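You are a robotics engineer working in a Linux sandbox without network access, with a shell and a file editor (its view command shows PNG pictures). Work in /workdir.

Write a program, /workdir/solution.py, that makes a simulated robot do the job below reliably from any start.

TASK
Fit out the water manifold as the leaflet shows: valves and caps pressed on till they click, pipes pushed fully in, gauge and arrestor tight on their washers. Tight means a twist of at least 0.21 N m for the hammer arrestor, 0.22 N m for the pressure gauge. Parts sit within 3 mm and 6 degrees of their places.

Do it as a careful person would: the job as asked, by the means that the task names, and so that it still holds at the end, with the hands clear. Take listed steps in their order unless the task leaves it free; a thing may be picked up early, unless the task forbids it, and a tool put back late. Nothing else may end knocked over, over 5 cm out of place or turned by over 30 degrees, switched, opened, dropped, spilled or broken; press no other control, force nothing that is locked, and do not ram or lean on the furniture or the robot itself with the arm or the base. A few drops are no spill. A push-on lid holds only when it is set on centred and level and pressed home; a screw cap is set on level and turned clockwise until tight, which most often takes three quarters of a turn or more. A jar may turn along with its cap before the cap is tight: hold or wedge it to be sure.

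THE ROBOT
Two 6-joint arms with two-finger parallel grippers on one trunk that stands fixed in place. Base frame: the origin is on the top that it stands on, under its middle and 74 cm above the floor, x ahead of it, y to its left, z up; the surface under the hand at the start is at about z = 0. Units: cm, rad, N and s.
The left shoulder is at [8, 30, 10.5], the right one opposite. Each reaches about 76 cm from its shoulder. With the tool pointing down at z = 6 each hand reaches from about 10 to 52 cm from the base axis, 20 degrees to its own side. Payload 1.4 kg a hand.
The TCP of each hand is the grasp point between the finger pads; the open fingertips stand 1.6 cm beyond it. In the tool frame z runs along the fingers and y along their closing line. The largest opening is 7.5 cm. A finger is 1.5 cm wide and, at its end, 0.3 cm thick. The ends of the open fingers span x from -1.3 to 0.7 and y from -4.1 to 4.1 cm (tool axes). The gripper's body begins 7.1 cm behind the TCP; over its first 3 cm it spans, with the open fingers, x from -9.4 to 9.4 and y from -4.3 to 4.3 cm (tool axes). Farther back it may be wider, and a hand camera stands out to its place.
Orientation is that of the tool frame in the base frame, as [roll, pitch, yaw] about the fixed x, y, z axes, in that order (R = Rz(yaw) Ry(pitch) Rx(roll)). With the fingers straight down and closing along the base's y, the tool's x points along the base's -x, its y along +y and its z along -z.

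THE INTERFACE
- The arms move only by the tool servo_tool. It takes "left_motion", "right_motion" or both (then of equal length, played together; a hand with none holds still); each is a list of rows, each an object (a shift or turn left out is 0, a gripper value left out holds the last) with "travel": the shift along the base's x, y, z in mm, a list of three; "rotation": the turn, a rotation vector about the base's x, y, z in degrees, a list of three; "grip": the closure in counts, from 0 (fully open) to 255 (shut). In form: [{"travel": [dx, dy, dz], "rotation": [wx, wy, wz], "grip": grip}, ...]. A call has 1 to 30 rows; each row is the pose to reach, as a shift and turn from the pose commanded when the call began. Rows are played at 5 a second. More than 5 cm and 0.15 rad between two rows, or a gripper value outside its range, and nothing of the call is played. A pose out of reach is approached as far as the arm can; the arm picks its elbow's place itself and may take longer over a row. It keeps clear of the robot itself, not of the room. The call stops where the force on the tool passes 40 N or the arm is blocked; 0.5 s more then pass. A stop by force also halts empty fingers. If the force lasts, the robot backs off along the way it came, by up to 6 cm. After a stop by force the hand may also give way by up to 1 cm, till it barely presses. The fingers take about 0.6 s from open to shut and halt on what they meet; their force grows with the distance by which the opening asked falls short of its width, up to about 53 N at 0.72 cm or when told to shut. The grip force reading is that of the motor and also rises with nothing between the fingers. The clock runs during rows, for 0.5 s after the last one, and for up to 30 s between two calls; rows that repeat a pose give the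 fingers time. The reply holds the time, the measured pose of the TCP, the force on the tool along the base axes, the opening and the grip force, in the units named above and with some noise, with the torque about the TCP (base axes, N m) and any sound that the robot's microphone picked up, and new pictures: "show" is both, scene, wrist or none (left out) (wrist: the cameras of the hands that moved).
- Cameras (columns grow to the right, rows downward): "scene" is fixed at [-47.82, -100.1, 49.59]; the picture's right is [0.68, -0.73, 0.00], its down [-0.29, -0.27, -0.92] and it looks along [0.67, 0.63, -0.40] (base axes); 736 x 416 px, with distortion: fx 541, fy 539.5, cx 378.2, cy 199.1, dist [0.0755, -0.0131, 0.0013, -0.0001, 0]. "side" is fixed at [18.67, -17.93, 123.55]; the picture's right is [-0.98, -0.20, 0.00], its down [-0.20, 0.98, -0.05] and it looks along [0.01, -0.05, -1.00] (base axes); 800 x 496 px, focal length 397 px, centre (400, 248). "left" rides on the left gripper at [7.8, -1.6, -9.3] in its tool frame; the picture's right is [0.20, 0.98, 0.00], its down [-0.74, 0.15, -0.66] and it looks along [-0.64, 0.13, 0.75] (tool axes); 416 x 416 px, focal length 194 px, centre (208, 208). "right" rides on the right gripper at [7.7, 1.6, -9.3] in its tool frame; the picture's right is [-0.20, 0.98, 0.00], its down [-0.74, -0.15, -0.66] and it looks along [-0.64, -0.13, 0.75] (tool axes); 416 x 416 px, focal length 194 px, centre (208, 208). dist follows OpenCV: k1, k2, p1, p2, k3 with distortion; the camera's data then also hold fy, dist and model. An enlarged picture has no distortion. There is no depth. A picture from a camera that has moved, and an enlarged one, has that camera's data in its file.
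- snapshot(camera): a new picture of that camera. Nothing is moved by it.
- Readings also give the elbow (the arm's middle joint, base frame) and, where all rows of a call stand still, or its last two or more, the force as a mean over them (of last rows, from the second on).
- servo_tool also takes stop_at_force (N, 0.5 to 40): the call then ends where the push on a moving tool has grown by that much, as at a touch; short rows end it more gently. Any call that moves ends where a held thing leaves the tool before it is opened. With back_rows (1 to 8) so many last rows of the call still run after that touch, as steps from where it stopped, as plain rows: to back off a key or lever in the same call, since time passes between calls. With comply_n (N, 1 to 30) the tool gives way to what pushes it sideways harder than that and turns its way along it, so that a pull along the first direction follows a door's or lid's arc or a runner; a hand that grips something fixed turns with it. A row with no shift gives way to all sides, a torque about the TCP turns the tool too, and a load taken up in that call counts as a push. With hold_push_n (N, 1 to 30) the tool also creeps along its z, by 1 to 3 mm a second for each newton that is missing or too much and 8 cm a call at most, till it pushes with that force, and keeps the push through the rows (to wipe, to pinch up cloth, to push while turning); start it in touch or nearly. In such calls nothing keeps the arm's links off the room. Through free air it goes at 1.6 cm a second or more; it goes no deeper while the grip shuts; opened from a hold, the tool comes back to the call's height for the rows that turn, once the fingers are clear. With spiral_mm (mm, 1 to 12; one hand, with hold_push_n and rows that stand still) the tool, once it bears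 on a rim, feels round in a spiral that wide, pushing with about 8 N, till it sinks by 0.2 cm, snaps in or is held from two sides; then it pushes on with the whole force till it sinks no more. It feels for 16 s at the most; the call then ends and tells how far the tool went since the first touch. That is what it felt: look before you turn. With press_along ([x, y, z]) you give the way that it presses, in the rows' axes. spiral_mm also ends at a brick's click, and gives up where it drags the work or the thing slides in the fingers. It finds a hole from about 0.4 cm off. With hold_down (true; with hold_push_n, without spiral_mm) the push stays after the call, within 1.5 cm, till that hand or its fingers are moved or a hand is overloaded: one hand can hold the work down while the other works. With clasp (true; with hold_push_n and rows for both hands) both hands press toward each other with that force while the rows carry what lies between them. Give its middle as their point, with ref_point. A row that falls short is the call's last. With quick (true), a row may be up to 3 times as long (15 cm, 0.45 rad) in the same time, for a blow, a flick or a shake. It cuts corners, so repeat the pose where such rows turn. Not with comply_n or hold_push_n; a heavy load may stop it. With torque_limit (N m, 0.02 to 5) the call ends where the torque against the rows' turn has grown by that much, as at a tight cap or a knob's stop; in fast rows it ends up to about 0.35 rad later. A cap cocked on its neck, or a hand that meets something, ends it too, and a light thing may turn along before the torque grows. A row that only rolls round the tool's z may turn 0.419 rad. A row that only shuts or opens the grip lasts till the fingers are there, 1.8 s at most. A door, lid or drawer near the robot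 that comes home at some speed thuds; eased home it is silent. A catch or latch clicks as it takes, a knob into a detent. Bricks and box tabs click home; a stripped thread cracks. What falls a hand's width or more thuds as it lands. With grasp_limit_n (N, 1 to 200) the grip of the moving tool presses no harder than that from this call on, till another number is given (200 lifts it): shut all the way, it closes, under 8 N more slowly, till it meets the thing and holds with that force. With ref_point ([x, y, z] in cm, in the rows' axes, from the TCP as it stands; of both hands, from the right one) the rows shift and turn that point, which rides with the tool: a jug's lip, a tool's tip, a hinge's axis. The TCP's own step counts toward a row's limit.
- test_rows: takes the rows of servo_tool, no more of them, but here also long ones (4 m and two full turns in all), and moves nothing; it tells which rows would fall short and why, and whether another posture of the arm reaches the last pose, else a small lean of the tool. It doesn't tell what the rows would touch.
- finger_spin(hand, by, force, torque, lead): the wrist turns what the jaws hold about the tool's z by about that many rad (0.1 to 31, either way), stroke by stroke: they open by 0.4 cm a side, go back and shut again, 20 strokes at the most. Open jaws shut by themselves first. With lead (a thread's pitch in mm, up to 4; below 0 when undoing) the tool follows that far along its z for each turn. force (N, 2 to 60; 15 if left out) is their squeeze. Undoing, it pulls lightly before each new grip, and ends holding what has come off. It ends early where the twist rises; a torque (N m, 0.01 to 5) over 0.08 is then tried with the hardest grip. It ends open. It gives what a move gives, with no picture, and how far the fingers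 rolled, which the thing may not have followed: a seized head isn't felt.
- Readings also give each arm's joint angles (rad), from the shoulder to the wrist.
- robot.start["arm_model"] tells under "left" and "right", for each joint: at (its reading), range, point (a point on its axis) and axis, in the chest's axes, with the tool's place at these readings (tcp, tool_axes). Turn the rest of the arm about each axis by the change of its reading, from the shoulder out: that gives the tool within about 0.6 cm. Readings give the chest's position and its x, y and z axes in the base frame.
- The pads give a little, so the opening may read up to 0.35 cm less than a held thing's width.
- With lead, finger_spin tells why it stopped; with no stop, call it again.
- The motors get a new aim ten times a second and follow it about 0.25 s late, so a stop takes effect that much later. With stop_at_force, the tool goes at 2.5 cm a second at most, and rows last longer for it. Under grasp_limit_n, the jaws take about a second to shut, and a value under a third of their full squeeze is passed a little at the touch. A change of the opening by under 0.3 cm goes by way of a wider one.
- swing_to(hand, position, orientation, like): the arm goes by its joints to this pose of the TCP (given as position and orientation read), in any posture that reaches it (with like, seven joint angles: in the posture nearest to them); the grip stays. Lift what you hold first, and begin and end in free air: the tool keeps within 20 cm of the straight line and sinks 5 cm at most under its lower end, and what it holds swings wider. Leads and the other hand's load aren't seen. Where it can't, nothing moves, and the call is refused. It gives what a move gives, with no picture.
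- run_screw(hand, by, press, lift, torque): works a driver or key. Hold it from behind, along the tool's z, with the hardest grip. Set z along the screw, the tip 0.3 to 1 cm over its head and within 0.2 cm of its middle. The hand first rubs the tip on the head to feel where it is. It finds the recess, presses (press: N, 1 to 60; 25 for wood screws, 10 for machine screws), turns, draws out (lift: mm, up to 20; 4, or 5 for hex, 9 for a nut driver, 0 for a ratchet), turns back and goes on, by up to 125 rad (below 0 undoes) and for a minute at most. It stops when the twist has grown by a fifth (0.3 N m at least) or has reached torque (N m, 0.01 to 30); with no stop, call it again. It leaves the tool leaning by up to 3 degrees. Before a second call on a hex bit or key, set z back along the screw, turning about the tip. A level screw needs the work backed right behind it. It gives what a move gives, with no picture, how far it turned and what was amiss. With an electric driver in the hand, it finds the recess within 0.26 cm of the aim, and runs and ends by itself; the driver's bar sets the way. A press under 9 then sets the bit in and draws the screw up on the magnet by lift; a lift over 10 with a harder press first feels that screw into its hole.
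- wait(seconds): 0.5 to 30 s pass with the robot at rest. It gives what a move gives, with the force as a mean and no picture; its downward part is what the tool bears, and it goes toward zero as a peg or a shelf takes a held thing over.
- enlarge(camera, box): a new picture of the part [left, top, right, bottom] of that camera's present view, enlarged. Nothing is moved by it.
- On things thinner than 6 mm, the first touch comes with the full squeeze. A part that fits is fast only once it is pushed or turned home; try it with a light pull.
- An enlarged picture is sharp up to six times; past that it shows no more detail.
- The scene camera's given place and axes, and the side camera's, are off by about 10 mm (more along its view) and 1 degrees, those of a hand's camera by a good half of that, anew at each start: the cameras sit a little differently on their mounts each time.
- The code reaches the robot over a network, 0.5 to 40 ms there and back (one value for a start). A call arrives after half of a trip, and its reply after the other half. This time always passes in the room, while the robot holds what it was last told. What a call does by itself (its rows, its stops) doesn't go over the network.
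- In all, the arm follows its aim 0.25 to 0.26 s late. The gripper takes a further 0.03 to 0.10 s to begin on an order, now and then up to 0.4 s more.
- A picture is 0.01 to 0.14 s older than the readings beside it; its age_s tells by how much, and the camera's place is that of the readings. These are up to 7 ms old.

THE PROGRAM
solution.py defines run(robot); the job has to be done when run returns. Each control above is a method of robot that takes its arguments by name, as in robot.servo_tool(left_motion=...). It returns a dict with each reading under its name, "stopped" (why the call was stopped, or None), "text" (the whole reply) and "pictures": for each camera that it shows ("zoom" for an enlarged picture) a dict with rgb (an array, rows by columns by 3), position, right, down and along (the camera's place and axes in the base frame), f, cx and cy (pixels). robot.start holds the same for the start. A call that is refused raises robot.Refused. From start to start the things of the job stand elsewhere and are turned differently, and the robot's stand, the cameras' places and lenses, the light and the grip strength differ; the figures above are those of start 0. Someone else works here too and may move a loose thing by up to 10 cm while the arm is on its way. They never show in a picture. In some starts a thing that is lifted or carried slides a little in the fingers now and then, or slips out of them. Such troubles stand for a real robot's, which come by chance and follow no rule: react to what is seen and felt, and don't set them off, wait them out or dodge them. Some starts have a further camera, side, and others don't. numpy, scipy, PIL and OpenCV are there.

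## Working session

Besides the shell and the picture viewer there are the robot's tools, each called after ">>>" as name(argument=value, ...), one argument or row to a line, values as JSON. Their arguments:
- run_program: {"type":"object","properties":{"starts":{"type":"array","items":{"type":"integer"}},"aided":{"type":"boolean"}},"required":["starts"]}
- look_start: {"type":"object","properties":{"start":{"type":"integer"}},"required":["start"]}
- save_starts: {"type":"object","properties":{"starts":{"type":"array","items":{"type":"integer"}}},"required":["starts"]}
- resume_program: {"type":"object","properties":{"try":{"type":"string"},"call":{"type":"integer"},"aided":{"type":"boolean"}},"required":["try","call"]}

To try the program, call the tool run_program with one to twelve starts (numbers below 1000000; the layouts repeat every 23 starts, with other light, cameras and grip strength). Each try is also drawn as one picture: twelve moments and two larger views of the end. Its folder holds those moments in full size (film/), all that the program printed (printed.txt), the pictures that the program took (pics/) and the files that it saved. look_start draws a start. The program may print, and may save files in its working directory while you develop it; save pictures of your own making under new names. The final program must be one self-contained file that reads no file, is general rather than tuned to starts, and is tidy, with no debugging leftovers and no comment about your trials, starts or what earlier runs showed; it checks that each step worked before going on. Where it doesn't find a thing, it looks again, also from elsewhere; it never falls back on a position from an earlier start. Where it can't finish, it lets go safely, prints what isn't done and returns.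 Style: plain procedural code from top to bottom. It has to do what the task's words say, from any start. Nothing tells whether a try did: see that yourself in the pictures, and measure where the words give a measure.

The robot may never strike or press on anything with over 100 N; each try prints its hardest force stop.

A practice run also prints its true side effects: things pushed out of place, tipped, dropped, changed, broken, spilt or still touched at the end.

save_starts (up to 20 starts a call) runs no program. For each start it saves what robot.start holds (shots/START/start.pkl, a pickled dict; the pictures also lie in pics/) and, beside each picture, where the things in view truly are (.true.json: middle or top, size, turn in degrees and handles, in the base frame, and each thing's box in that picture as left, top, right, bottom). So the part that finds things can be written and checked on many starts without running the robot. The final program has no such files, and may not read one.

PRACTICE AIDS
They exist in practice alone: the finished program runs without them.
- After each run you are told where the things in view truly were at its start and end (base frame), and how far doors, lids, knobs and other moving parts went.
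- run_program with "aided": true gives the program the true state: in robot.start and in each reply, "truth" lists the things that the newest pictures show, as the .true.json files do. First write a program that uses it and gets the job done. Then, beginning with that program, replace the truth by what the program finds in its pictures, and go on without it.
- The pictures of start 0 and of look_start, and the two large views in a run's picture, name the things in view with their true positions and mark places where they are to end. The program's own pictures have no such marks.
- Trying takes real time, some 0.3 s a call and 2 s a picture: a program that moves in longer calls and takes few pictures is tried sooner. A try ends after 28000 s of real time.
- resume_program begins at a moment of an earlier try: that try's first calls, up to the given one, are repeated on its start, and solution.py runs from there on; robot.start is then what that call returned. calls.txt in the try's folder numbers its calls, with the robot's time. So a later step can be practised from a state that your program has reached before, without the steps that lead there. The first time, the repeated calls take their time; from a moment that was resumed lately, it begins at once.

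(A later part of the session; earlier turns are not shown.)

```bash
cd /workdir && cat src/40_arm.py src/50_look.py
```

```text
# ---------------------------------------------------------------- the arms' geometry

LINKS = ((at(z=10.5), Z), (at(x=2), Y), (at(z=26.4), Y), (at(x=-6, z=24.5), Y), (at(z=7.4), X), (SAME, Z))
FLANGE_TO_TOOL = at(4.4, 0, 16.63)
LOWEST = np.array([-2.56, -1.515, 0.52, -1.515, -1.515, -2.04])
HIGHEST = np.array([2.56, 2.04, 3.03, 1.515, 1.515, 2.04])
WEIGHTS = ((1, 13.7, (0, 0, 13.2)), (2, 9.8, (-3, 0, 12.25)), (3, 4.4, (5, 0, 5)), (4, 3.9, (0, 0, 0)),
           (5, 5.9, (0.3, 0, 7)))
STIFFNESS = np.array([95, 95, 95, 10, 10, 10.0])
SAG = np.radians([0, 0.07, 0.12, 0.37, 0.6, 0])
PLAY = np.radians([0.14, 0.05, 0.02, 0.03, 0.03, 0.04])
# What an arm's calibration holds: its stand, the joints' offsets, sag and play, and the camera's seat.
TRIM_SPREAD = np.r_[0.01, 0.01, 0.1, 3, 3, 1, np.radians([0.01, 1.5, 1.5, 4, 4, 4]), SAG / 2 + 1e-6, PLAY / 2,
                    0.01, 0.01, 0.01, 0.1, 0.1, 0.1]


def chain(joints):
    """The frames of the six links and of the tool, on the arm's own foot."""
    frames = [SAME]
    for k, (link, axis) in enumerate(LINKS):
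        frames.append(frames[-1] @ link @ turn(axis, joints[..., k]))
    return frames[1:] + [frames[-1] @ FLANGE_TO_TOOL]


def solve(tool):
    """The joint angles for tool poses given on the arm's own foot; NaN where out of reach."""
    wrist = (tool @ inv(FLANGE_TO_TOOL))[..., :3, 3]
    swing = np.arctan2(wrist[..., Y], wrist[..., X])
    hand = turn(Z, -swing) @ tool
    pitch = np.arctan2(hand[..., 0, 2], hand[..., 2, 2]) % (2 * np.pi)
    out = np.hypot(wrist[..., X], wrist[..., Y]) - 2 - 7.4 * np.sin(pitch)
    high = wrist[..., Z] - 10.5 - 7.4 * np.cos(pitch)
    upper, fore = 26.4, np.hypot(24.5, 6)
    cosine = (out ** 2 + high ** 2 - upper ** 2 - fore ** 2) / (2 * upper * fore)
    bend = np.arccos(np.where(abs(cosine) < 1.01, cosine.clip(-1, 1), np.nan))
    shoulder = np.arctan2(out, high) - np.arctan2(fore * np.sin(bend), upper + fore * cosine)
    elbow = bend + np.arctan2(6, 24.5)
    return np.stack([swing, shoulder, elbow, pitch - shoulder - elbow, -np.arcsin(hand[..., 1, 2].clip(-1, 1)),
                     np.arctan2(hand[..., 1, 0], hand[..., 1, 1])], axis=-1)


def leeway(joints):
    """How far the joints are from their nearest limit; negative where they cannot be taken."""
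    return np.nan_to_num(np.minimum(joints - LOWEST, HIGHEST - joints).min(-1), nan=-1.0)


def torques(frames, point, force):
    """The joint torques (N m) that a force at a point on the arm amounts to."""
    moments = np.cross(np.eye(3), force) / 100
    return np.stack([((point - frame[..., :3, 3]) @ moments * frame[..., :3, axis]).sum(-1)
                     for frame, (_, axis) in zip(frames, LINKS)], axis=-1)


def own_weight(joints):
    frames = chain(joints)
    return sum(torques(frames, (frames[link] @ at(*middle))[..., :3, 3], -weight * UP) * (np.arange(6) <= link)
               for link, weight, middle in WEIGHTS)


def joint_error(trim, load, way=0.0):
    """By how much the true joint angles exceed their readings."""
    slack = np.radians(0.15) * np.tanh(load / 0.05) * (np.arange(6) == 4)
    return trim[6:12] + (SAG + trim[12:18]) * load + slack - (PLAY + trim[18:24]) * way


def true_tool(arm, trim, joints, load, way):
    tool = chain(joints + joint_error(trim, load, way))[-1]
    return nudge(arm["stand"], trim[:6]) @ tool @ nudge(SAME, trim[24:])


def footing(arm):
    """The frame in the world on which the calibrated joints build."""
    return nudge(arm["stand"], arm["trim"][:6])


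def tool_at(arm, joints, way=0.0):
    """The tool's true pose in the world at these joint readings."""
    return true_tool(arm, arm["trim"], joints, own_weight(joints), way)


def tool_now(arm):
    return tool_at(arm, arm["joints"], arm["way"])


def joints_for(arm, tool):
    """The joint readings at which the tool truly has this pose in the world."""
    trim = arm["trim"]
    joints = solve(inv(footing(arm)) @ tool @ inv(nudge(SAME, trim[24:])))
    return joints - joint_error(trim, own_weight(joints - trim[6:12]))


def true_joints(arm, joints):
    """The angles at which the joints really stand at these readings."""
    angles = solve(inv(arm["pedestal"]) @ tool_at(arm, joints))
    return np.where(np.isnan(angles), joints, angles)


def calibrate(arm):
    """Fit the arm's trim to all the places where its camera has seen the manifold."""
    joints, way, tools, pivots, roots = (np.array(column) for column in zip(*arm["fixes"]))
    load = own_weight(joints)
    spots = inv(tools) @ np.array([at(*pivot) for pivot in pivots])

    def misfit(trim):
        return np.einsum("nij,nj->ni", roots, gap(tools @ spots, true_tool(arm, trim, joints, load, way) @ spots))

    trim = arm["trim"]
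    for softness in (30, 6, 3):
        now = misfit(trim)
        weight = np.repeat(1 / (1 + (now ** 2).sum(1) / softness ** 2), 6) ** 0.5
        rates = np.array([(misfit(trim + 1e-5 * e) - now).ravel() / 1e-5 for e in np.eye(len(trim))])
        trim = trim - np.linalg.solve(rates * weight @ rates.T + np.diag(TRIM_SPREAD ** -2),
                                      rates * weight @ now.ravel() + trim / TRIM_SPREAD ** 2)
    arm["trim"] = trim
    # The readings are true in the posture that the arm began in, which tells where its foot really stands.
    shift = (tool_at(arm, arm["first"]) - footing(arm) @ chain(arm["first"])[-1])[:2, 3]
    arm["pedestal"] = at(*shift, -footing(arm)[Z, 3]) @ footing(arm)
    log("calibrate", arm["name"], len(joints), np.sort(norm(misfit(trim), axis=1))[[0, len(joints) // 2, -1]])  #D


# ---------------------------------------------------------------- moving an arm

def new_arm(robot, name):
    side = 1 if name == "left" else -1
    arm = {"robot": robot, "name": name, "side": side, "foot": at(6, 30 * side), "stand": at(6, 30 * side),
           "trim": np.zeros(len(TRIM_SPREAD)), "fixes": [], "way": np.zeros(6), "load": None, "heard": "",
           "table": None, "grasps": {}, "objections": {}, "lag": np.repeat([0.005, 0.009], [2, 4]),
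           "doubt": doubts(0.003, 0.004)}
    take_reading(arm, robot.start)
    arm.update(aim=arm["joints"], first=arm["joints"], pedestal=arm["stand"], berth=tucked(arm, -1.2))
    picture = robot.start["pictures"][name]
    camera = at(*picture["position"])
    camera[:3, :3] = Rotation.from_matrix(np.c_[picture["right"], picture["down"], picture["along"]]).as_matrix()
    arm["camera"] = inv(arm["foot"] @ chain(arm["joints"])[-1]) @ camera
    arm["lens"] = {"f": picture["f"], "centre": np.array([picture["cx"], picture["cy"]]), "size": len(picture["rgb"])}
    return arm


def take_reading(arm, reply):
    name = arm["name"]
    tool = at(*reply[name + "_position"])
    tool[:3, :3] = Rotation.from_euler("xyz", reply[name + "_orientation"]).as_matrix()
    arm["joints"] = solve(inv(arm["foot"]) @ tool)
    arm["width"] = reply[name + "_width"]
    arm["force"] = np.array(reply.get(name + "_mean force", reply[name + "_wrist_force"]))
    arm["twist"] = reply[name + "_ft_torque"][Z]
    arm["heard"] += reply.get("text", "").lower()
    arm["reply"] = reply  #D


def objection(arm, path):
    """Ask the robot why it would not take these postures, if at all; it keeps a margin of its own from its body."""
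    hub = np.r_[path[0][0], tucked(arm, 0)[1:5], path[0][5]]
    way_in = [*np.linspace(arm["aim"], hub, 6)[1:], *np.linspace(hub, path[0], 5)[1:-1]]
    try:
        text = arm["robot"].test_rows(**rows_for(arm, [*way_in, *path]))["text"]
    except arm["robot"].Refused:
        return "refused"
    short = re.search(r"fall short: row (\d+, )*(\d+)", text)
    return text if short and int(short[2]) > len(way_in) else ""


def row_count(path):
    """How many rows each step of a joint path needs at full speed.

    A nearly straight elbow has to move slowly, or the hand strays from its readings.
    """
    path = np.asarray(path)
    tools = chain(path)[-1]
    steps = gap(tools[:-1], tools[1:])
    return np.maximum.reduce([norm(steps[:, :3], axis=1) / 0.14, norm(steps[:, 3:], axis=1) / 4.6,
                              abs(np.diff(path, axis=0)).max(1) / 0.25, abs(np.diff(18 / (path[:, 2] - 0.1)))])


def rows_for(arm, path):
    """The rows that take the tool from its commanded pose along a joint path."""
    tools = chain(np.array([arm["aim"], *path]))[-1]
    return {arm["name"] + "_motion": [{"rotation": np.degrees(step[:3]).tolist(), "travel": (10 * step[3:]).tolist()}
                                      for step in gap(tools[0], tools[1:])]}


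def play(arm, path, **options):
    """Command one row for each set of joint angles. Tells whether all of them were played."""
    path = np.array([arm["aim"], *np.clip(path, LOWEST - 0.015, HIGHEST + 0.015)])
    path = [row for a, b, count in zip(path, path[1:], row_count(path))
            for row in np.linspace(a, b, int(count * 0.97) + 2)[1:]]
    for first in range(0, len(path), 30):
        try:
            reply = arm["robot"].servo_tool(**rows_for(arm, path[first:first + 30]), **options)
        except arm["robot"].Refused:
            log("ERROR refused")  #D
            return False
        take_reading(arm, reply)
        short = re.search(r"out of reach.*?row (\d+)", reply["text"])
        arm["aim"] = arm["joints"] if reply["stopped"] else path[first:first + (int(short[1]) if short else 30)][-1]
        if reply["stopped"] or short:
            arm["doubt"] = doubts(0.05, 0.001)
            return False
    return True


def trail(arm, joints):
    """How far friction keeps each joint behind its aim; the shoulder rubs the more, the more it bears."""
    return arm["lag"] * (1 + 0.18 * abs(own_weight(joints)) * (np.arange(6) == 1))


def doubts(aim, lag):
    """The covariance of the commanded pose and the six lags, from their spreads as angles."""
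    return np.diag(np.repeat([aim, 30 * aim, lag, lag], 3) ** 2)


def learn_friction(arm, way):
    """Kalman step on the commanded pose and the joints' friction, from where they came to rest going that way."""
    def corrected(error):
        return solve(at(*error[3:6]) @ chain(aim)[-1] @ nudge(SAME, np.r_[error[:3], 0, 0, 0]))

    aim, doubt = arm["aim"], arm["doubt"]
    surprise = arm["joints"] + trail(arm, aim) * way - aim
    rates = np.vstack([[(corrected(1e-5 * e) - aim) / 1e-5 for e in np.eye(6)],
                       -np.diag(trail(arm, aim) / arm["lag"] * way)])
    scatter = rates.T @ doubt @ rates + np.diag(np.where(way == 0, 0.012, 0.003) ** 2)
    oddness = surprise @ inv(scatter) @ surprise / 20
    gain = doubt @ rates @ inv(scatter) / max(oddness, 1)
    if leeway(corrected(gain @ surprise)) > -1:
        arm["aim"] = corrected(gain @ surprise)
        arm["lag"] = np.clip(arm["lag"] + (gain @ surprise)[6:], 0.001, 0.03)
        arm["doubt"] = doubt - gain @ rates.T @ doubt + doubts(0.0002 + 0.005 * np.clip(oddness - 1, 0, 2), 0.0004)


def follow(arm, route, speed=1.0, free=True, **options):
    """Go along a joint path, easing in and out and leading the joints' friction. Tells whether it got there.

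    A move that ends free of any touch also teaches how much friction there is.
    """
    route = np.array([arm["joints"], *route])
    if np.isnan(route).any():
        return False
    fine = np.vstack([np.linspace(a, b, 8, endpoint=False) for a, b in zip(route, route[1:])] + [route[-1]])
    marks = np.r_[0, np.cumsum(row_count(fine) + 1e-6)]
    count = int(marks[-1] / speed) + 4
    pace = np.minimum(np.minimum(np.arange(1, count + 1) / 2, np.arange(count, 0, -1) / 3.5 - 0.15), 1)
    path = np.array([np.interp(np.cumsum(pace) / pace.sum() * marks[-1], marks, joint) for joint in fine.T]).T
    ways = [np.clip((arm["aim"] - arm["joints"]) / trail(arm, arm["joints"]), -1, 1)]
    for step in np.diff([route[0], *path], axis=0):
        ways.append(np.clip(ways[-1] + step / 0.002, -1, 1))
    last_stretch = path[-1] - [route[0], *path][-min(count + 1, 7)]
    path = path + trail(arm, path) * ways[1:]
    if not play(arm, [*path, path[-1]], **options):
        return False
    way = np.sign(last_stretch) * (last_stretch * ways[-1] > 0.015)
    arm["way"] = np.where(way == 0, arm["way"], way)
    log("  follow", len(path), "miss", (1000 * (arm["joints"] - route[-1])).round(), "way", way, "lag", (1000 * arm["lag"]).round(), arm["force"], arm["twist"])  #D
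    if free:
        learn_friction(arm, way)
    return True


def eased(arm, tool, most=0.5):
    """The joints for a pose, with the tool leant outward about its tip as far as the wrist needs."""
    outward = tool[:3, 3] - arm["stand"][:3, 3]
    hinge = at(*tool[:3, 3]) @ turn(Z, np.arctan2(outward[Y], outward[X]))
    choices = joints_for(arm, hinge @ turn(Y, -np.arange(0, most, 0.01)) @ inv(hinge) @ tool)
    return choices[np.argmax(leeway(choices).clip(max=0.02).round(2))]


def line(arm, start, end):
    """The joint path that takes the tool straight from one pose toward another, as far as it can."""
    step = gap(start, end)
    shares = np.linspace(0, 1, int(norm(step[3:]) / 1.5 + 10 * norm(step[:3])) + 2)[1:]
    path = np.array([eased(arm, nudge(start, share * step)) for share in shares])
    return path[np.cumprod(leeway(path) > -0.05) > 0].clip(LOWEST, HIGHEST)


def slide(arm, tool, speed=0.4, free=True):
    path = line(arm, tool_now(arm), tool)
    return len(path) > 0 and follow(arm, path, speed, free)


def set_jaws(arm, width, force=200):
    """Open the jaws to a width, or shut them (width 0) with at most that force."""
    rows = [{"grip": int(np.clip(round(255 * (1 - width / 7.5)), 0, 255))}] * 3
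    take_reading(arm, arm["robot"].servo_tool(**{arm["name"] + "_motion": rows}, grasp_limit_n=force))


def upward(arm, tool):
    """The step that raises the tool by one centimetre. Close beside the arm's foot it slants away from that."""
    away = (tool @ at(z=1.6) - arm["pedestal"])[:3, 3] * [1, 1, 0]
    return UP + unit(away) * np.clip((13.5 - norm(away)) / 2, 0, 1)


def regain(arm):
    """Where a call was cut short, the pose that the motors aim at is unsure; a free move up shows it."""
    if arm["doubt"][0, 0] > 0.02 ** 2:
        slide(arm, at(*3 * upward(arm, tool_now(arm))) @ tool_now(arm))


def run_up(arm, start, end, spot):
    """A posture near the start from which every joint has to move to the end, so that none sticks."""
    goal = joints_for(arm, end)
    step = np.nan_to_num(eased(arm, start) - goal)
    choices = goal + np.where(abs(step) > 0.03, step, list(itertools.product((-0.028, 0.028), repeat=6)))
    cramped = 30 * (0.01 - leeway(choices)).clip(0) + [max(1 - elbow_room(arm, joints), 0) for joints in choices]
    return choices[np.argmin(norm((tool_at(arm, choices) - start) @ np.r_[spot, 1], axis=1) + cramped)]


def press(arm, tool, point, force):
    """Aim the soft joints so far beyond a near pose that the tool, held there, pushes on a point with a force."""
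    joints = eased(arm, tool)
    if leeway(joints) < -0.05:
        return False
    own = inv(footing(arm))
    strain = torques(chain(joints + arm["trim"][6:12]), apply(own, point), own[:3, :3] @ force) / STIFFNESS
    onward = np.nan_to_num(joints_for(arm, at(*unit(force)) @ tool) - joints)
    aim = joints + strain + trail(arm, joints) * np.clip(onward / 0.01, -1, 1)
    return play(arm, [*np.linspace(arm["aim"], aim, 5)[1:], aim])


def relax(arm):
    """Take the strain off the joints."""
    play(arm, [*np.linspace(arm["aim"], arm["joints"], 4)[1:], arm["joints"]])


# ---------------------------------------------------------------- looking through a hand's camera

MANIFOLD = {"kind": "manifold", "pose": SAME}


def photograph(arm, point=None, span=0.0):
    """A view from the hand's camera; given a point, enlarged to show that span around it."""
    tool, lens = tool_now(arm), arm["lens"]
    eye = tool @ arm["camera"]
    if point is None:
        picture = arm["robot"].snapshot(camera=arm["name"])["pictures"][arm["name"]]
    else:
        local = apply(inv(eye), point)
        half = int(np.clip(span / 2 * lens["f"] / max(local[Z], 1), 36, lens["size"] / 2))
        left, top = np.clip(pixels(lens, local) - half, 0, lens["size"] - 2 * half).astype(int).tolist()
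        box = [left, top, left + 2 * half, top + 2 * half]
        picture = arm["robot"].enlarge(camera=arm["name"], box=box)["pictures"]["zoom"]
    view = {"rgb": np.asarray(picture["rgb"]), "f": picture["f"], "eye": eye, "camera": arm["camera"],
            "centre": np.array([picture["cx"], picture["cy"]]) - 0.5,
            "joints": arm["joints"], "way": arm["way"], "width": arm["width"], "table": arm["table"]}
    keep(view, arm, picture)  #D
    return view


def tool_in(view):
    return view["eye"] @ inv(view["camera"])


def hand_in(view):
    """The pieces of the hand that hide things from its own camera."""
    tool, half = tool_in(view), view["width"] / 2
    return [{"kind": "finger+", "pose": tool @ at(y=half)}, {"kind": "finger-", "pose": tool @ at(y=-half)},
            {"kind": "palm", "pose": tool}]


def find_fingers(arm):
    """Measure where the camera sits on the hand from the outlines of the fingers."""
    sights = []
    for width in (1.5, 4.0, 7.0):
        set_jaws(arm, width)
        view = dict(photograph(arm, tool_now(arm)[:3, 3], 16), eye=arm["camera"])
        one, other, _ = hand_in(view)
        sights += [(view, one["kind"], one["pose"], [other]), (view, other["kind"], other["pose"], [one])]
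    fits = [fit(sights, at(x, y), [0.015] * 3 + [0.5] * 3, (16, 10, 6, 4), most=100)
            for x, y in itertools.product((-0.6, 0, 0.6), repeat=2)]
    rough = best_of(fits)[0]
    hand, score, _ = fit(sights, at(*rough[:3, 3]), [0.015] * 3 + [0.5] * 3, (8, 5, 3, 3))
    log("fingers", score, gap(SAME, hand))  #D
    arm["camera"] = inv(hand) @ arm["camera"]
    return score > 0.4


def take_fix(arm, view, parts, free=True):
    """Correct the view's place by the manifold that it shows and, if the arm is free, its calibration too."""
    screens = hand_in(view) + parts
    points = outline(view, "manifold", SAME, screens, 400)[0]
    if len(points) < 120:
        return False
    pivot, sights = points.mean(0), [(view, "manifold", SAME, screens)]
    for part in parts:
        if part["fitted"] and part["kind"] == "valve" and norm(middle(part) - view["eye"][:3, 3]) < 22:
            sights.append((view, "valve", part["pose"], [MANIFOLD] + [each for each in screens if each is not part]))
    pose, score, information = fit(sights, SAME, np.repeat([0.008, 0.25], 3), (12, 8, 5, 3, 3), pivot, 700)
    log("  fix", view["id"], len(points), round(score, 2), gap(at(*pivot), pose @ at(*pivot)) * ([57.3] * 3 + [1] * 3))  #D
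    mark("fit%04dm" % view["id"], (view["eye"], "manifold", pose))  #D
    if score < 0.28:
        return False
    view["eye"] = inv(pose) @ view["eye"]
    if free:
        scatter = inv(information + 1e-3 * np.eye(6)) + np.diag(np.repeat([0.002, 0.05], 3) ** 2)
        arm["fixes"].append((view["joints"], view["way"], tool_in(view), pivot, np.linalg.cholesky(inv(scatter)).T))
        calibrate(arm)
    return True
```

```bash
cd /workdir && cat src/60_plan.py src/65_grasp.py
```

```text
# ---------------------------------------------------------------- keeping clear of things

def beads(one, other, radius):
    """A row of balls (x, y, z, radius) between two points."""
    count = int(norm(np.subtract(other, one)) / max(radius, 0.5)) + 2
    return np.linspace((*one, radius), (*other, radius), count)


def moved(pose, balls):
    return np.c_[apply(pose, balls[:, :3]), balls[:, 3]]


def finger_balls():
    rows = []
    for z in (1.45, 1.0, 0.5, 0, -0.6, -1.3, -2.1, -3, -4, -5, -6.2):
        radius = np.interp(-z, (-1.45, 1.37, 5.2, 6.2), (0.15, 0.4, 1.25, 1.5))
        back = np.interp(-z, (-1.45, 1.37, 6.2), (-1.0, -3.2, -9.4))
        rows.append(beads((back + radius, radius, z), (0.75 - radius, radius, z), radius))
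    return np.vstack(rows)


FINGER_BALLS = finger_balls()
HAND_BALLS = np.vstack([beads((x, -3.2, -8.7), (x, 3.2, -8.7), 2.2) for x in (-7.8, -5.5, -3.2, -0.9)]
                       + [beads((-4.4, 0, -12), (-4.4, 0, -19), 3.8), beads((-2, 0, -14), (8, 0, -12), 1.8)])
LINK_BALLS = {1: beads((0, 0, 15), (0, 0, 26.4), 4.6), 2: beads((-6, 0, 2), (-6, 0, 24.5), 4.8),
              3: np.vstack([beads((0, 0, 0), (-4.5, 0, 4.8), 4.2), beads((0, 0, 7.4), (-4.8, 0, 7.4), 4.1)])}


def hand_balls(arm, width):
    finger = FINGER_BALLS + (0, width / 2, 0, 0)
    return np.vstack([finger, finger * (1, -1, 1, 1), HAND_BALLS, (8.5, -1.6 * arm["side"], -10.4, 2.3)])


def arm_balls(arm, path, width, load=None):
    """The balls that the arm, its hand and its load fill along a joint path."""
    hand = hand_balls(arm, width)
    if load:
        points = apply(load["held"], SHAPES[load["kind"]]["edges"][:60, :3])
        hand = np.vstack([hand, np.c_[points, np.full(len(points), 0.05)]])
    path = np.atleast_2d(path)
    frames, stand = chain(true_joints(arm, path)), arm["pedestal"]
    return np.vstack([moved(tool, hand) for tool in tool_at(arm, path)]
                     + [moved(stand @ frame, balls) for link, balls in LINK_BALLS.items() for frame in frames[link]])


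def clearance(balls, things, enough=2.0):
    """The least distance from the balls to the things, if that is under enough."""
    least = enough
    for thing in things:
        model = SHAPES[thing["kind"]]
        local = moved(inv(thing["pose"]), balls)
        outside = np.maximum(model["low"] - local[:, :3], local[:, :3] - model["high"]).max(1)
        local = local[outside - local[:, 3] < least]
        for piece in model["pieces"] if len(local) else ():
            beyond = abs(apply(inv(piece["frame"]), local[:, :3])) - piece["half"]
            flat = beyond[:, :2] + piece["corner"]
            both = np.c_[norm(flat.clip(0), axis=1) + flat.max(1).clip(max=0) - piece["corner"], beyond[:, Z]]
            least = min(least, (norm(both.clip(0), axis=1) + both.max(1).clip(max=0) - local[:, 3]).min())
    return least


def headroom(balls):
    return (balls[:, Z] - balls[:, 3]).min()


def body(job, arm):
    """The robot's own pieces that an arm can meet while the other arm is parked."""
    base = np.mean([(each["pedestal"] @ inv(each["foot"]))[:3, 3] for each in job["arms"]], axis=0)
    pieces = [("mast", at(*base - arm["pedestal"][:3, 3]) @ arm["pedestal"])]
    for each in job["arms"]:
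        pieces.append(("foot", each["pedestal"]))
        if each is not arm:
            frames = each["pedestal"] @ chain(each["berth"])
            pieces += [("parked upper arm", frames[1]), ("parked forearm", frames[2]), ("parked hand", frames[-1])]
    return [{"kind": kind, "pose": pose} for kind, pose in pieces]


def around(job, arm, *but):
    """All that an arm can meet, except its own load and the things named."""
    left_out = [id(thing) for thing in (*but, arm["load"])]
    return [thing for thing in job["fixtures"] + job["parts"] if id(thing) not in left_out] + body(job, arm)


def permitted(job, arm, path, opening=7.5):
    """Whether the robot would take these postures with its other arm parked; it is asked where they near its body.

    It answers for the jaws as they stand, so empty jaws are narrowed to the opening given where that may help.
    """
    if min(clearance(arm_balls(arm, path, 7.5), body(job, arm), 4), elbow_room(arm, path) + 2) >= 4:
        return True
    alone = all(other is arm or parked(other) for other in job["arms"])
    question, answers = (round(min(opening, arm["width"])), *np.round(np.ravel(path) / 0.02)), arm["objections"]
    if question not in answers:
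        answers[question] = objection(arm, path)
        if "body" in answers[question] and arm["width"] > opening + 0.4 and not arm["load"]:
            set_jaws(arm, opening)
            answers[question] = objection(arm, path)
    if "other arm" in answers[question] and not alone:
        del answers[question]
    return not answers.get(question)


def free_room(job, arm, path, floor=0.0):
    balls = arm_balls(arm, path, arm["width"], arm["load"])
    return min(clearance(balls, around(job, arm)), headroom(balls) - floor, elbow_room(arm, path) + 1.5)


def find_route(job, arm, goal):
    """A joint path to the goal that passes well over everything, or None."""
    start = arm["joints"]
    ends = [min(free_room(job, arm, end), 2.0) - 0.15 for end in (start, goal)]

    def clear(one, other, room, floor=0.0):
        count = int(abs(other - one) @ (35, 25, 15, 12, 12, 6)) + 3
        return (leeway(other) > -0.05 and free_room(job, arm, np.linspace(one, other, count), floor) >= room
                and permitted(job, arm, np.linspace(one, other, min(count, 20))[1:]))

    def perches(end, room):
        raised = [eased(arm, at(z=rise) @ tool_at(arm, end), 1.4) for rise in (3, 6, 10, 15, 23)]
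        folded = [np.r_[end[0], -0.5, 1.6, 1.0, 0.0, end[5]], np.r_[end[0], 0.0, 1.2, 0.8, 0.0, end[5]]]
        return [end] + [perch for perch in raised + folded if leeway(perch) > 0 and clear(end, perch, room)]

    routes = [[one, other] for one, other in itertools.product(perches(start, ends[0]), perches(goal, ends[1]))]
    routes.sort(key=lambda route: row_count([start, *route, goal]).sum())
    far = norm(gap(tool_at(arm, start), tool_at(arm, goal))[3:5]) > 5
    for room, floor in ((1.85, 8.0 * far), (min(ends), 0.0)):
        for one, other in routes:
            if clear(one, other, room, floor):
                return [one, other, goal]
    return None


def travel(job, arm, goal):
    """Take an arm to a posture, once the other arm is parked. Tells whether it got there."""
    return (all(other is arm or parked(other) or go(job, other, other["berth"]) for other in job["arms"])
            and go(job, arm, goal))


def outstretched(joints):
    """What it costs that the arm is nearly straight or swung far round."""
    return 8 * (1 - joints[:, 2]).clip(0) + 8 * (abs(joints[:, 0]) - 1.8).clip(0)


def viewpoints(job, arm, point, distance, slant=0.2, heading=None):
    """Free postures from which the camera sees a point past the fingers, the handiest first."""
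    bearing, lean, roll, far = (grid.ravel() for grid in np.meshgrid(
        np.arange(24) * np.pi / 12, np.arange(0.1, 1.2, 0.17), np.arange(16) * np.pi / 8, (1.0, 1.35)))
    eyes = at(*point) @ turn(Z, bearing) @ turn(Y, np.pi - lean) @ turn(Z, roll)
    eyes[:, :3, 3] -= eyes[:, :3, Z] * distance * far[:, None]
    joints = joints_for(arm, eyes @ turn(X, -0.45) @ inv(arm["camera"]))
    cost = 4 * abs(lean - slant) + 3 * far + 0.5 * norm(joints - arm["joints"], axis=1) + outstretched(joints)
    if heading is not None:
        cost -= 2 * np.cos(bearing - heading)
    usable = np.flatnonzero(leeway(joints) > 0.04)
    return (joints[k] for k in usable[np.argsort(cost[usable])][:150] if free_room(job, arm, joints[k]) >= 2)


def face(job, arm, point, distance, slant=0.2, heading=None):
    """Bring the camera to bear on a point."""
    choices = itertools.islice(viewpoints(job, arm, point, distance, slant, heading), 5)
    return any(travel(job, arm, joints) for joints in choices)


def elbow_room(arm, path):
    """The least distance of the hand from its own upper arm along a joint path."""
    frames = chain(true_joints(arm, np.atleast_2d(path)))
    balls = np.vstack([moved(pose, hand_balls(arm, 7.5)) for pose in inv(frames[1]) @ frames[-1]])
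    return clearance(balls, [{"kind": "upper arm", "pose": SAME}])


def tucked(arm, swing):
    """The drawn-in posture, swung toward the robot's middle; the camera sees the table close by."""
    return np.array([-arm["side"] * swing, -0.3, 1.87, 1.48, 0.0, 0.0])


def craned(arm, swing):
    """The raised posture, from which the camera sees the table farther out."""
    return np.array([-arm["side"] * swing, 0.05, 1.26, 1.48, 0.0, 0.0])


def parked(arm):
    return abs(arm["joints"] - arm["berth"]).max() < 0.2


def go(job, arm, goal):
    """Take an arm to a posture round all that is in the way. Tells whether it got there."""
    for _ in range(2):
        regain(arm)
        route = find_route(job, arm, goal) if leeway(goal) > -0.02 and permitted(job, arm, [goal]) else None
        log(" travel", arm["name"], goal, route and row_count([arm["joints"], *route]))  #D
        if route is None:
            break
        if follow(arm, route, 0.8 if arm["load"] else 1.0):
            return True
        if arm["load"] and not holding(arm):
            break
    log("ERROR travel")  #D
    regain(arm)
    return False


# ---------------------------------------------------------------- choosing grasps

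FLIP = np.array([SAME, turn(Y, np.pi)])
ROUND = all_round(Z, 24)
# The turns that leave a part looking the same.
ALIKE = {"washer": (FLIP[:, None] @ at(z=-0.25) @ ROUND).reshape(-1, 4, 4) + (at(z=0.25) - SAME),
         "pipe": (FLIP[:, None] @ ROUND).reshape(-1, 4, 4), "arrestor": ROUND, "gauge": ROUND, "cap": ROUND,
         "valve": SAME[None], "handle": all_round(Z, 2)}
# Where a part can be pinched: a frame whose y is the closing line, the width there, how far beyond
# the TCP that frame lies, and what it costs to fit the part when held so.
PINCHES = {
    "washer": [(at(z=0.25), 3.2, 1.0, 0), (at(z=0.25), 3.2, 1.42, 3)],
    "arrestor": [(at(z=3.9), 2.77, 0.0, 0), (at(z=4.4), 2.77, 0.5, 1), (at(z=7), 2.77, 0.3, 4)],
    "gauge": [(at(z=3.27), 5.16, 0.2, 0), (at(z=3.27), 5.16, 0.7, 1)],
    "cap": [(at(z=1.7), 2.52, 0.3, 0), (at(z=1.5), 2.52, 0.6, 1), (at(z=2.3), 2.52, 0.9, 8)],
    "valve": [(at(z=z) @ turn(Z, yaw * QUARTER), 2.8, depth, cost)
              for z, yaws, depth, cost in ((3.6, (1, 3), 0.2, 0), (4.4, (1, 3), 0.4, 2), (1.4, (0, 2), 0.4, 9))
              for yaw in yaws] + [(at(z=6.65) @ yaw, 0.8, 0.95, np.inf) for yaw in all_round(Z, 8)]
             + [(OUTLET @ at(z=2.75) @ roll, 2.4, 0.6, np.inf) for roll in ROUND],
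    "pipe": [(at(z=z), 1.6, 0.95, cost) for z, cost in ((2.2, 0), (1, 1), (0, 2), (3.5, 3), (-0.8, 4))],
    "handle": [(at(z=1.05), 1.6, 0.8, 0), (at(z=1.05) @ turn(Z, QUARTER), 4.0, 0.8, 3),
               (at(1.2, 0, 1.05), 1.6, 0.9, np.inf), (at(z=0.9) @ turn(Z, QUARTER), 4.0, 1.1, np.inf)],
}
# The turns in which a part can be set down on the table on its way.
RESTS = {"washer": [SAME], "arrestor": [SAME, turn(Y, 1.6)], "gauge": [SAME, turn(Y, 1.15)],
         "cap": [SAME, turn(Y, QUARTER)], "valve": [SAME, turn(Y, QUARTER), turn(Y, -QUARTER)],
         "pipe": [turn(Y, QUARTER)], "handle": [SAME, turn(X, QUARTER)]}
# Where the hand cannot lean enough to set these down level, it may leave them tipped by this much, to settle.
TIPS = {"washer": all_round(Z, 8) @ turn(Y, 0.45), "gauge": [turn(Y, 0.8)], "cap": [turn(Y, 0.45)],
        "handle": [turn(X, -0.36), turn(X, 0.36)]}
HAND_CORNERS = np.array([(0.6, 0, 1.45, 1), (-0.85, 0, 1.45, 1), (-9.9, 0, -6.1, 1), (10.4, 0, -9.1, 1)]).T
SPARE = 1.8


def resting(kind, pose, level=0.0):
    """The pose raised or lowered till the part's lowest point is at that level."""
    return at(z=level - apply(pose, SHAPES[kind]["points"])[:, Z].min()) @ pose


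def grasps(arm, kind):
    """The ways to hold a part, each with the tool's pose on it and the opening with which the fingers come."""
    if kind in arm["grasps"]:
        return arm["grasps"][kind]
    found = arm["grasps"][kind] = []
    leans = np.radians(np.arange(-180, 180, 5 if kind in ("washer", "pipe", "handle") else 10))
    for (frame, width, depth, cost), lean in itertools.product(PINCHES[kind], leans):
        # Leaning fingers make a pinch with the very tips by their lower corners.
        pose = frame @ turn(Y, np.pi + lean) @ at(np.clip(lean, -0.4, 0.4) * (depth > 1.2), 0, -depth)
        if clearance(moved(pose, hand_balls(arm, width + 0.4)), [{"kind": kind, "pose": SAME}]) > 0.1:
            slant = abs(lean) - 1.3 if kind == "pipe" else lean
            # A washer that the camera sees edge on cannot be measured in the hand, and so cannot be fitted.
            blind = kind == "washer" and abs(unit((inv(frame) @ pose @ arm["camera"])[:3, 3])[Z]) < 0.27
            found.append({"arm": arm, "pose": pose, "width": width, "depth": depth, "spare": SPARE, "blind": blind,
                          "cost": cost + 10 * slant ** 2 if abs(slant) < 0.9 and not blind else np.inf})
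            if kind == "handle":
                found.append(dict(found[-1], spare=3.4, cost=np.inf))
    return found


def free_spots(job, part):
    """Bare places on the table that are handy for the one arm, for the other and for both.

    The strip in line with the manifold is left out: the racks there look just like the table.
    """
    across = np.r_[np.arange(-23, -14, 2.0), np.arange(2, 17, 2.0)]
    spots = np.array(list(itertools.product(across, np.arange(-45, 46, 3.0), [1.0], [0.0])))
    things = around(job, job["arms"][0], part)
    room = np.array([clearance(spot[None], things, 9.0) for spot in spots])
    distances = np.array([norm(spots[:, :2] - arm["stand"][:2, 3], axis=1) for arm in job["arms"]])
    reach, cramped, chosen = abs(distances - 32), (room < 4.5) | (distances.min(0) < 20), []
    for awkward in (*reach, reach.max(0), reach.max(0)):
        taken = [norm(spots - spot, axis=1) < 8 for spot in chosen]
        best = np.argmax(room - (awkward / 7) ** 2 - 99 * np.any([cramped, *taken], axis=0))
        chosen.append(spots[best])
    return [at(*spot[:2]) for spot in chosen]


def way_out(arm, tool):
    """The way up that keeps both open fingers off what lies between them."""
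    way = upward(arm, tool)
    return unit(way - tool[:3, Y] * (tool[:3, Y] @ way))


def crowding(job, part, place, grasp, joints, slack=0.0):
    """What it costs that the hand, coming down to this grasp and shutting, is close to things or cannot see past them."""
    arm, things, opening = grasp["arm"], around(job, grasp["arm"], part), grasp["width"] + grasp["spare"]
    balls, folded = arm_balls(arm, joints, opening), elbow_room(arm, joints)
    if headroom(balls) < -0.12 - 2 * slack or folded < -slack:
        return np.inf
    out = way_out(arm, place @ grasp["pose"])
    # A washer falls the last of its way, so the shut fingers stay higher with it.
    shut = moved(at(z=0.7 * (part["kind"] == "washer")) @ place @ grasp["pose"], hand_balls(arm, grasp["width"] - 0.2))
    balls = np.vstack([shut, balls, moved(at(*2 * out), balls), moved(at(*5 * out), balls)])
    rooms = np.array([clearance(balls, [thing], 1.0) for thing in things])
    above = eased(arm, at(*4.5 * out) @ tool_at(arm, joints[-1]))
    if rooms.min() < -0.1 - slack or leeway(above) < -0.02 or not permitted(job, arm, [above, *joints[::-1]], opening):
        return np.inf
    eye, points = (place @ grasp["pose"] @ arm["camera"])[:3, 3], apply(place, SHAPES[part["kind"]]["edges"][:40, :3])
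    unseen = sum(hidden_by(thing, eye, points, 0.3).mean() for thing in things)
    skimming = headroom(balls[balls[:, 3] > 2]) < 1.8
    return (8 * ((1 - rooms) ** 2).sum() + 100 * (0.1 - rooms).clip(0).sum() + 12 * max(1.2 - folded, 0)
            + 20 * unseen ** 2 + 5 * skimming)


def reachable(job, kind, places, fitting, ways):
    """The pairs of a place and a grasp that one arm can take: their numbers, the cost, the posture there and one on the way."""
    arm, poses = ways[0]["arm"], np.array([grasp["pose"] for grasp in ways])
    widths, spares, depths = np.array([(grasp["width"], grasp["spare"], grasp["depth"]) for grasp in ways]).T
    upward = np.einsum("pi,gij->pgj", places[:, Z], poses)
    slope = abs(upward[..., Y])
    steepest = np.where(fitting, 0.8, 0.1 if kind == "pipe" else 0.98)[:, None]
    lowest = (upward @ HAND_CORNERS).min(2) - (slope - 0.1).clip(0) * (widths + spares) / 2
    # A pinch with the very tips is sure only where they have the table or the manifold's plate to come down on.
    perched = ~fitting & (places[:, Z, 3] > 1.2) & (abs(places[:, X, 3]) > SHAPES["manifold"]["high"][X])
    place, way = np.nonzero((slope < steepest) & (upward[..., Z] < -0.2) & (lowest > 0.03)
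                            & ~np.outer(perched, depths > 1.2))
    tools, fitting = places[place] @ poses[way], fitting[place]
    before = tools.copy()
    before[:, :3, 3] += np.where(fitting[:, None], (FITS[kind][1] + 0.7) * places[place, :3, Z], 2.5 * UP)
    joints, backed = joints_for(arm, tools), joints_for(arm, before)
    slack = np.minimum(leeway(joints), leeway(backed) + 0.03)
    cost = 30 * (0.25 - slack).clip(0) ** 2 + 4 * (1 + tools[:, Z, Z]) + 10 * slope[place, way]
    cost += 4 * (widths[way] < 1) + spares[way] - SPARE + 0.1 * abs(joints[:, 5]) + outstretched(joints)
    if kind in THREADED:
        cost += fitting * 40 / (0.1 + np.bincount(way, fitting & (slack > 0.04))[way])
    for tool in job["setbacks"]:
        cost += 6 * np.exp(-((tools - tool) ** 2 @ [3, 3, 3, 0.05]).sum(1))
    return np.c_[place, way, cost, joints, backed][slack > 0.04]


def least_of(values, groups, count):
    least = np.full(count, np.inf)
    np.minimum.at(least, groups, values)
    return least


def plan(job, part, goal, stopovers=(), later=None, tips=()):
    """The first move on the cheapest way to take a part to its goal, perhaps by way of the stopovers; or None.

    A stage is a pose of the part, and a hold is one grasp of it at one stage. Given the job as it will
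    stand later, the part has to wait for that at a stopover.
    """
    kind = part["kind"]
    stages, ways, holds = [part["pose"], goal, *stopovers], [], []
    poses = [(pose, k, False) for k, pose in enumerate(stages)]
    poses += [(resting(kind, pose @ tip), k, True) for pose, k, _ in poses[2:] for tip in tips]
    places, stage_of, tipped = map(np.array, zip(*[(pose @ alike, k, tip) for pose, k, tip in poses
                                                   for alike in ALIKE[kind] if k != 1 or alike[Z, Z] > 0]))
    for arm in job["arms"]:
        holds.append(reachable(job, kind, places, stage_of == 1, grasps(arm, kind)))
        holds[-1][:, 1] += len(ways)
        ways += grasps(arm, kind)
    holds = np.vstack(holds)
    place, way, cost = holds[:, 0].astype(int), holds[:, 1].astype(int), holds[:, 2]
    stage, fitting_cost, checked = stage_of[place], np.array([grasp["cost"] for grasp in ways])[way], set()
    unsettled = np.where(tipped[place], np.inf, 0)
    for _ in range(1000):
        puts = [np.where(stage == 1, cost + fitting_cost, np.inf)]
        takes = [cost + unsettled + least_of(puts[0], way, len(ways))[way]]
        for _ in range(3 if len(stopovers) else 0):
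            puts.append(np.where(stage > 1, cost + 6 + least_of(takes[-1], stage, len(stages))[stage], np.inf))
            takes.append(cost + unsettled + least_of(puts[-1], way, len(ways))[way])
        totals = [np.min(take[stage == 0], initial=np.inf) for take in takes]
        if later:
            totals[0] = np.inf
        if min(totals) == np.inf:
            break
        steps, here = [], 0
        for level in range(np.argmin(totals), -1, -1):
            steps.append(np.argmin(np.where(stage == here, takes[level], np.inf)))
            steps.append(np.argmin(np.where(way == way[steps[-1]], puts[level], np.inf)))
            here = stage[steps[-1]]
        if checked.issuperset(steps):
            log("plan", kind, len(holds), len(checked), np.array(totals), ways[way[steps[0]]]["arm"]["name"], ways[way[steps[0]]]["width"], cost[steps], holds[steps[:2], 3:9].ravel())  #D
            return dict(ways[way[steps[0]]], part=part, start=places[place[steps[0]]], end=places[place[steps[1]]],
                        rest=stages[stage[steps[1]]], final=len(steps) == 2, total=min(totals))
        for k in set(steps) - checked:
            postures = holds[k, 3:].reshape(2, 6)[:1 + (stage[k] == 1)]
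            cost[k] += crowding(later if later and stage[k] else job, part, places[place[k]], ways[way[k]], postures)
            checked.add(k)
    return None


def total(move):
    return move["total"] if move else np.inf


def stopovers_for(job, part):
    """The poses in which a part can be set down on its way."""
    kind, things = part["kind"], around(job, job["arms"][0], part)
    places = [resting(kind, spot @ yaw @ rest) for spot in free_spots(job, part) for rest in RESTS[kind]
              for yaw in all_round(Z, 1 if len(ALIKE[kind]) > 2 and rest[Z, Z] > 0.9 else 8)]
    balls = np.c_[SHAPES[kind]["edges"][:60, :3], np.ones(60)]
    return [place for place in places if clearance(moved(place, balls), things) > 0]


def next_move(job, parts, goal):
    """Which of these parts to take, and how: straight to the goal or, if that is awkward, to a better place first."""
    moves = [None]
    for part in parts:
        part["pose"] = resting(part["kind"], part["pose"], max(heights(part).min(), 0))
        moves.append(plan(job, part, goal))
    if min(map(total, moves)) > 16:
        moves += [plan(job, part, goal, stopovers_for(job, part)) for part in parts]
    if min(map(total, moves)) > 60:
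        moves += [plan(job, part, goal, stopovers_for(job, part), tips=TIPS[part["kind"]])
                  for part in parts if part["kind"] == "washer" or part["kind"] in TIPS and part["pose"][Z, Z] < 0.3]
    return min(moves, key=total)
```

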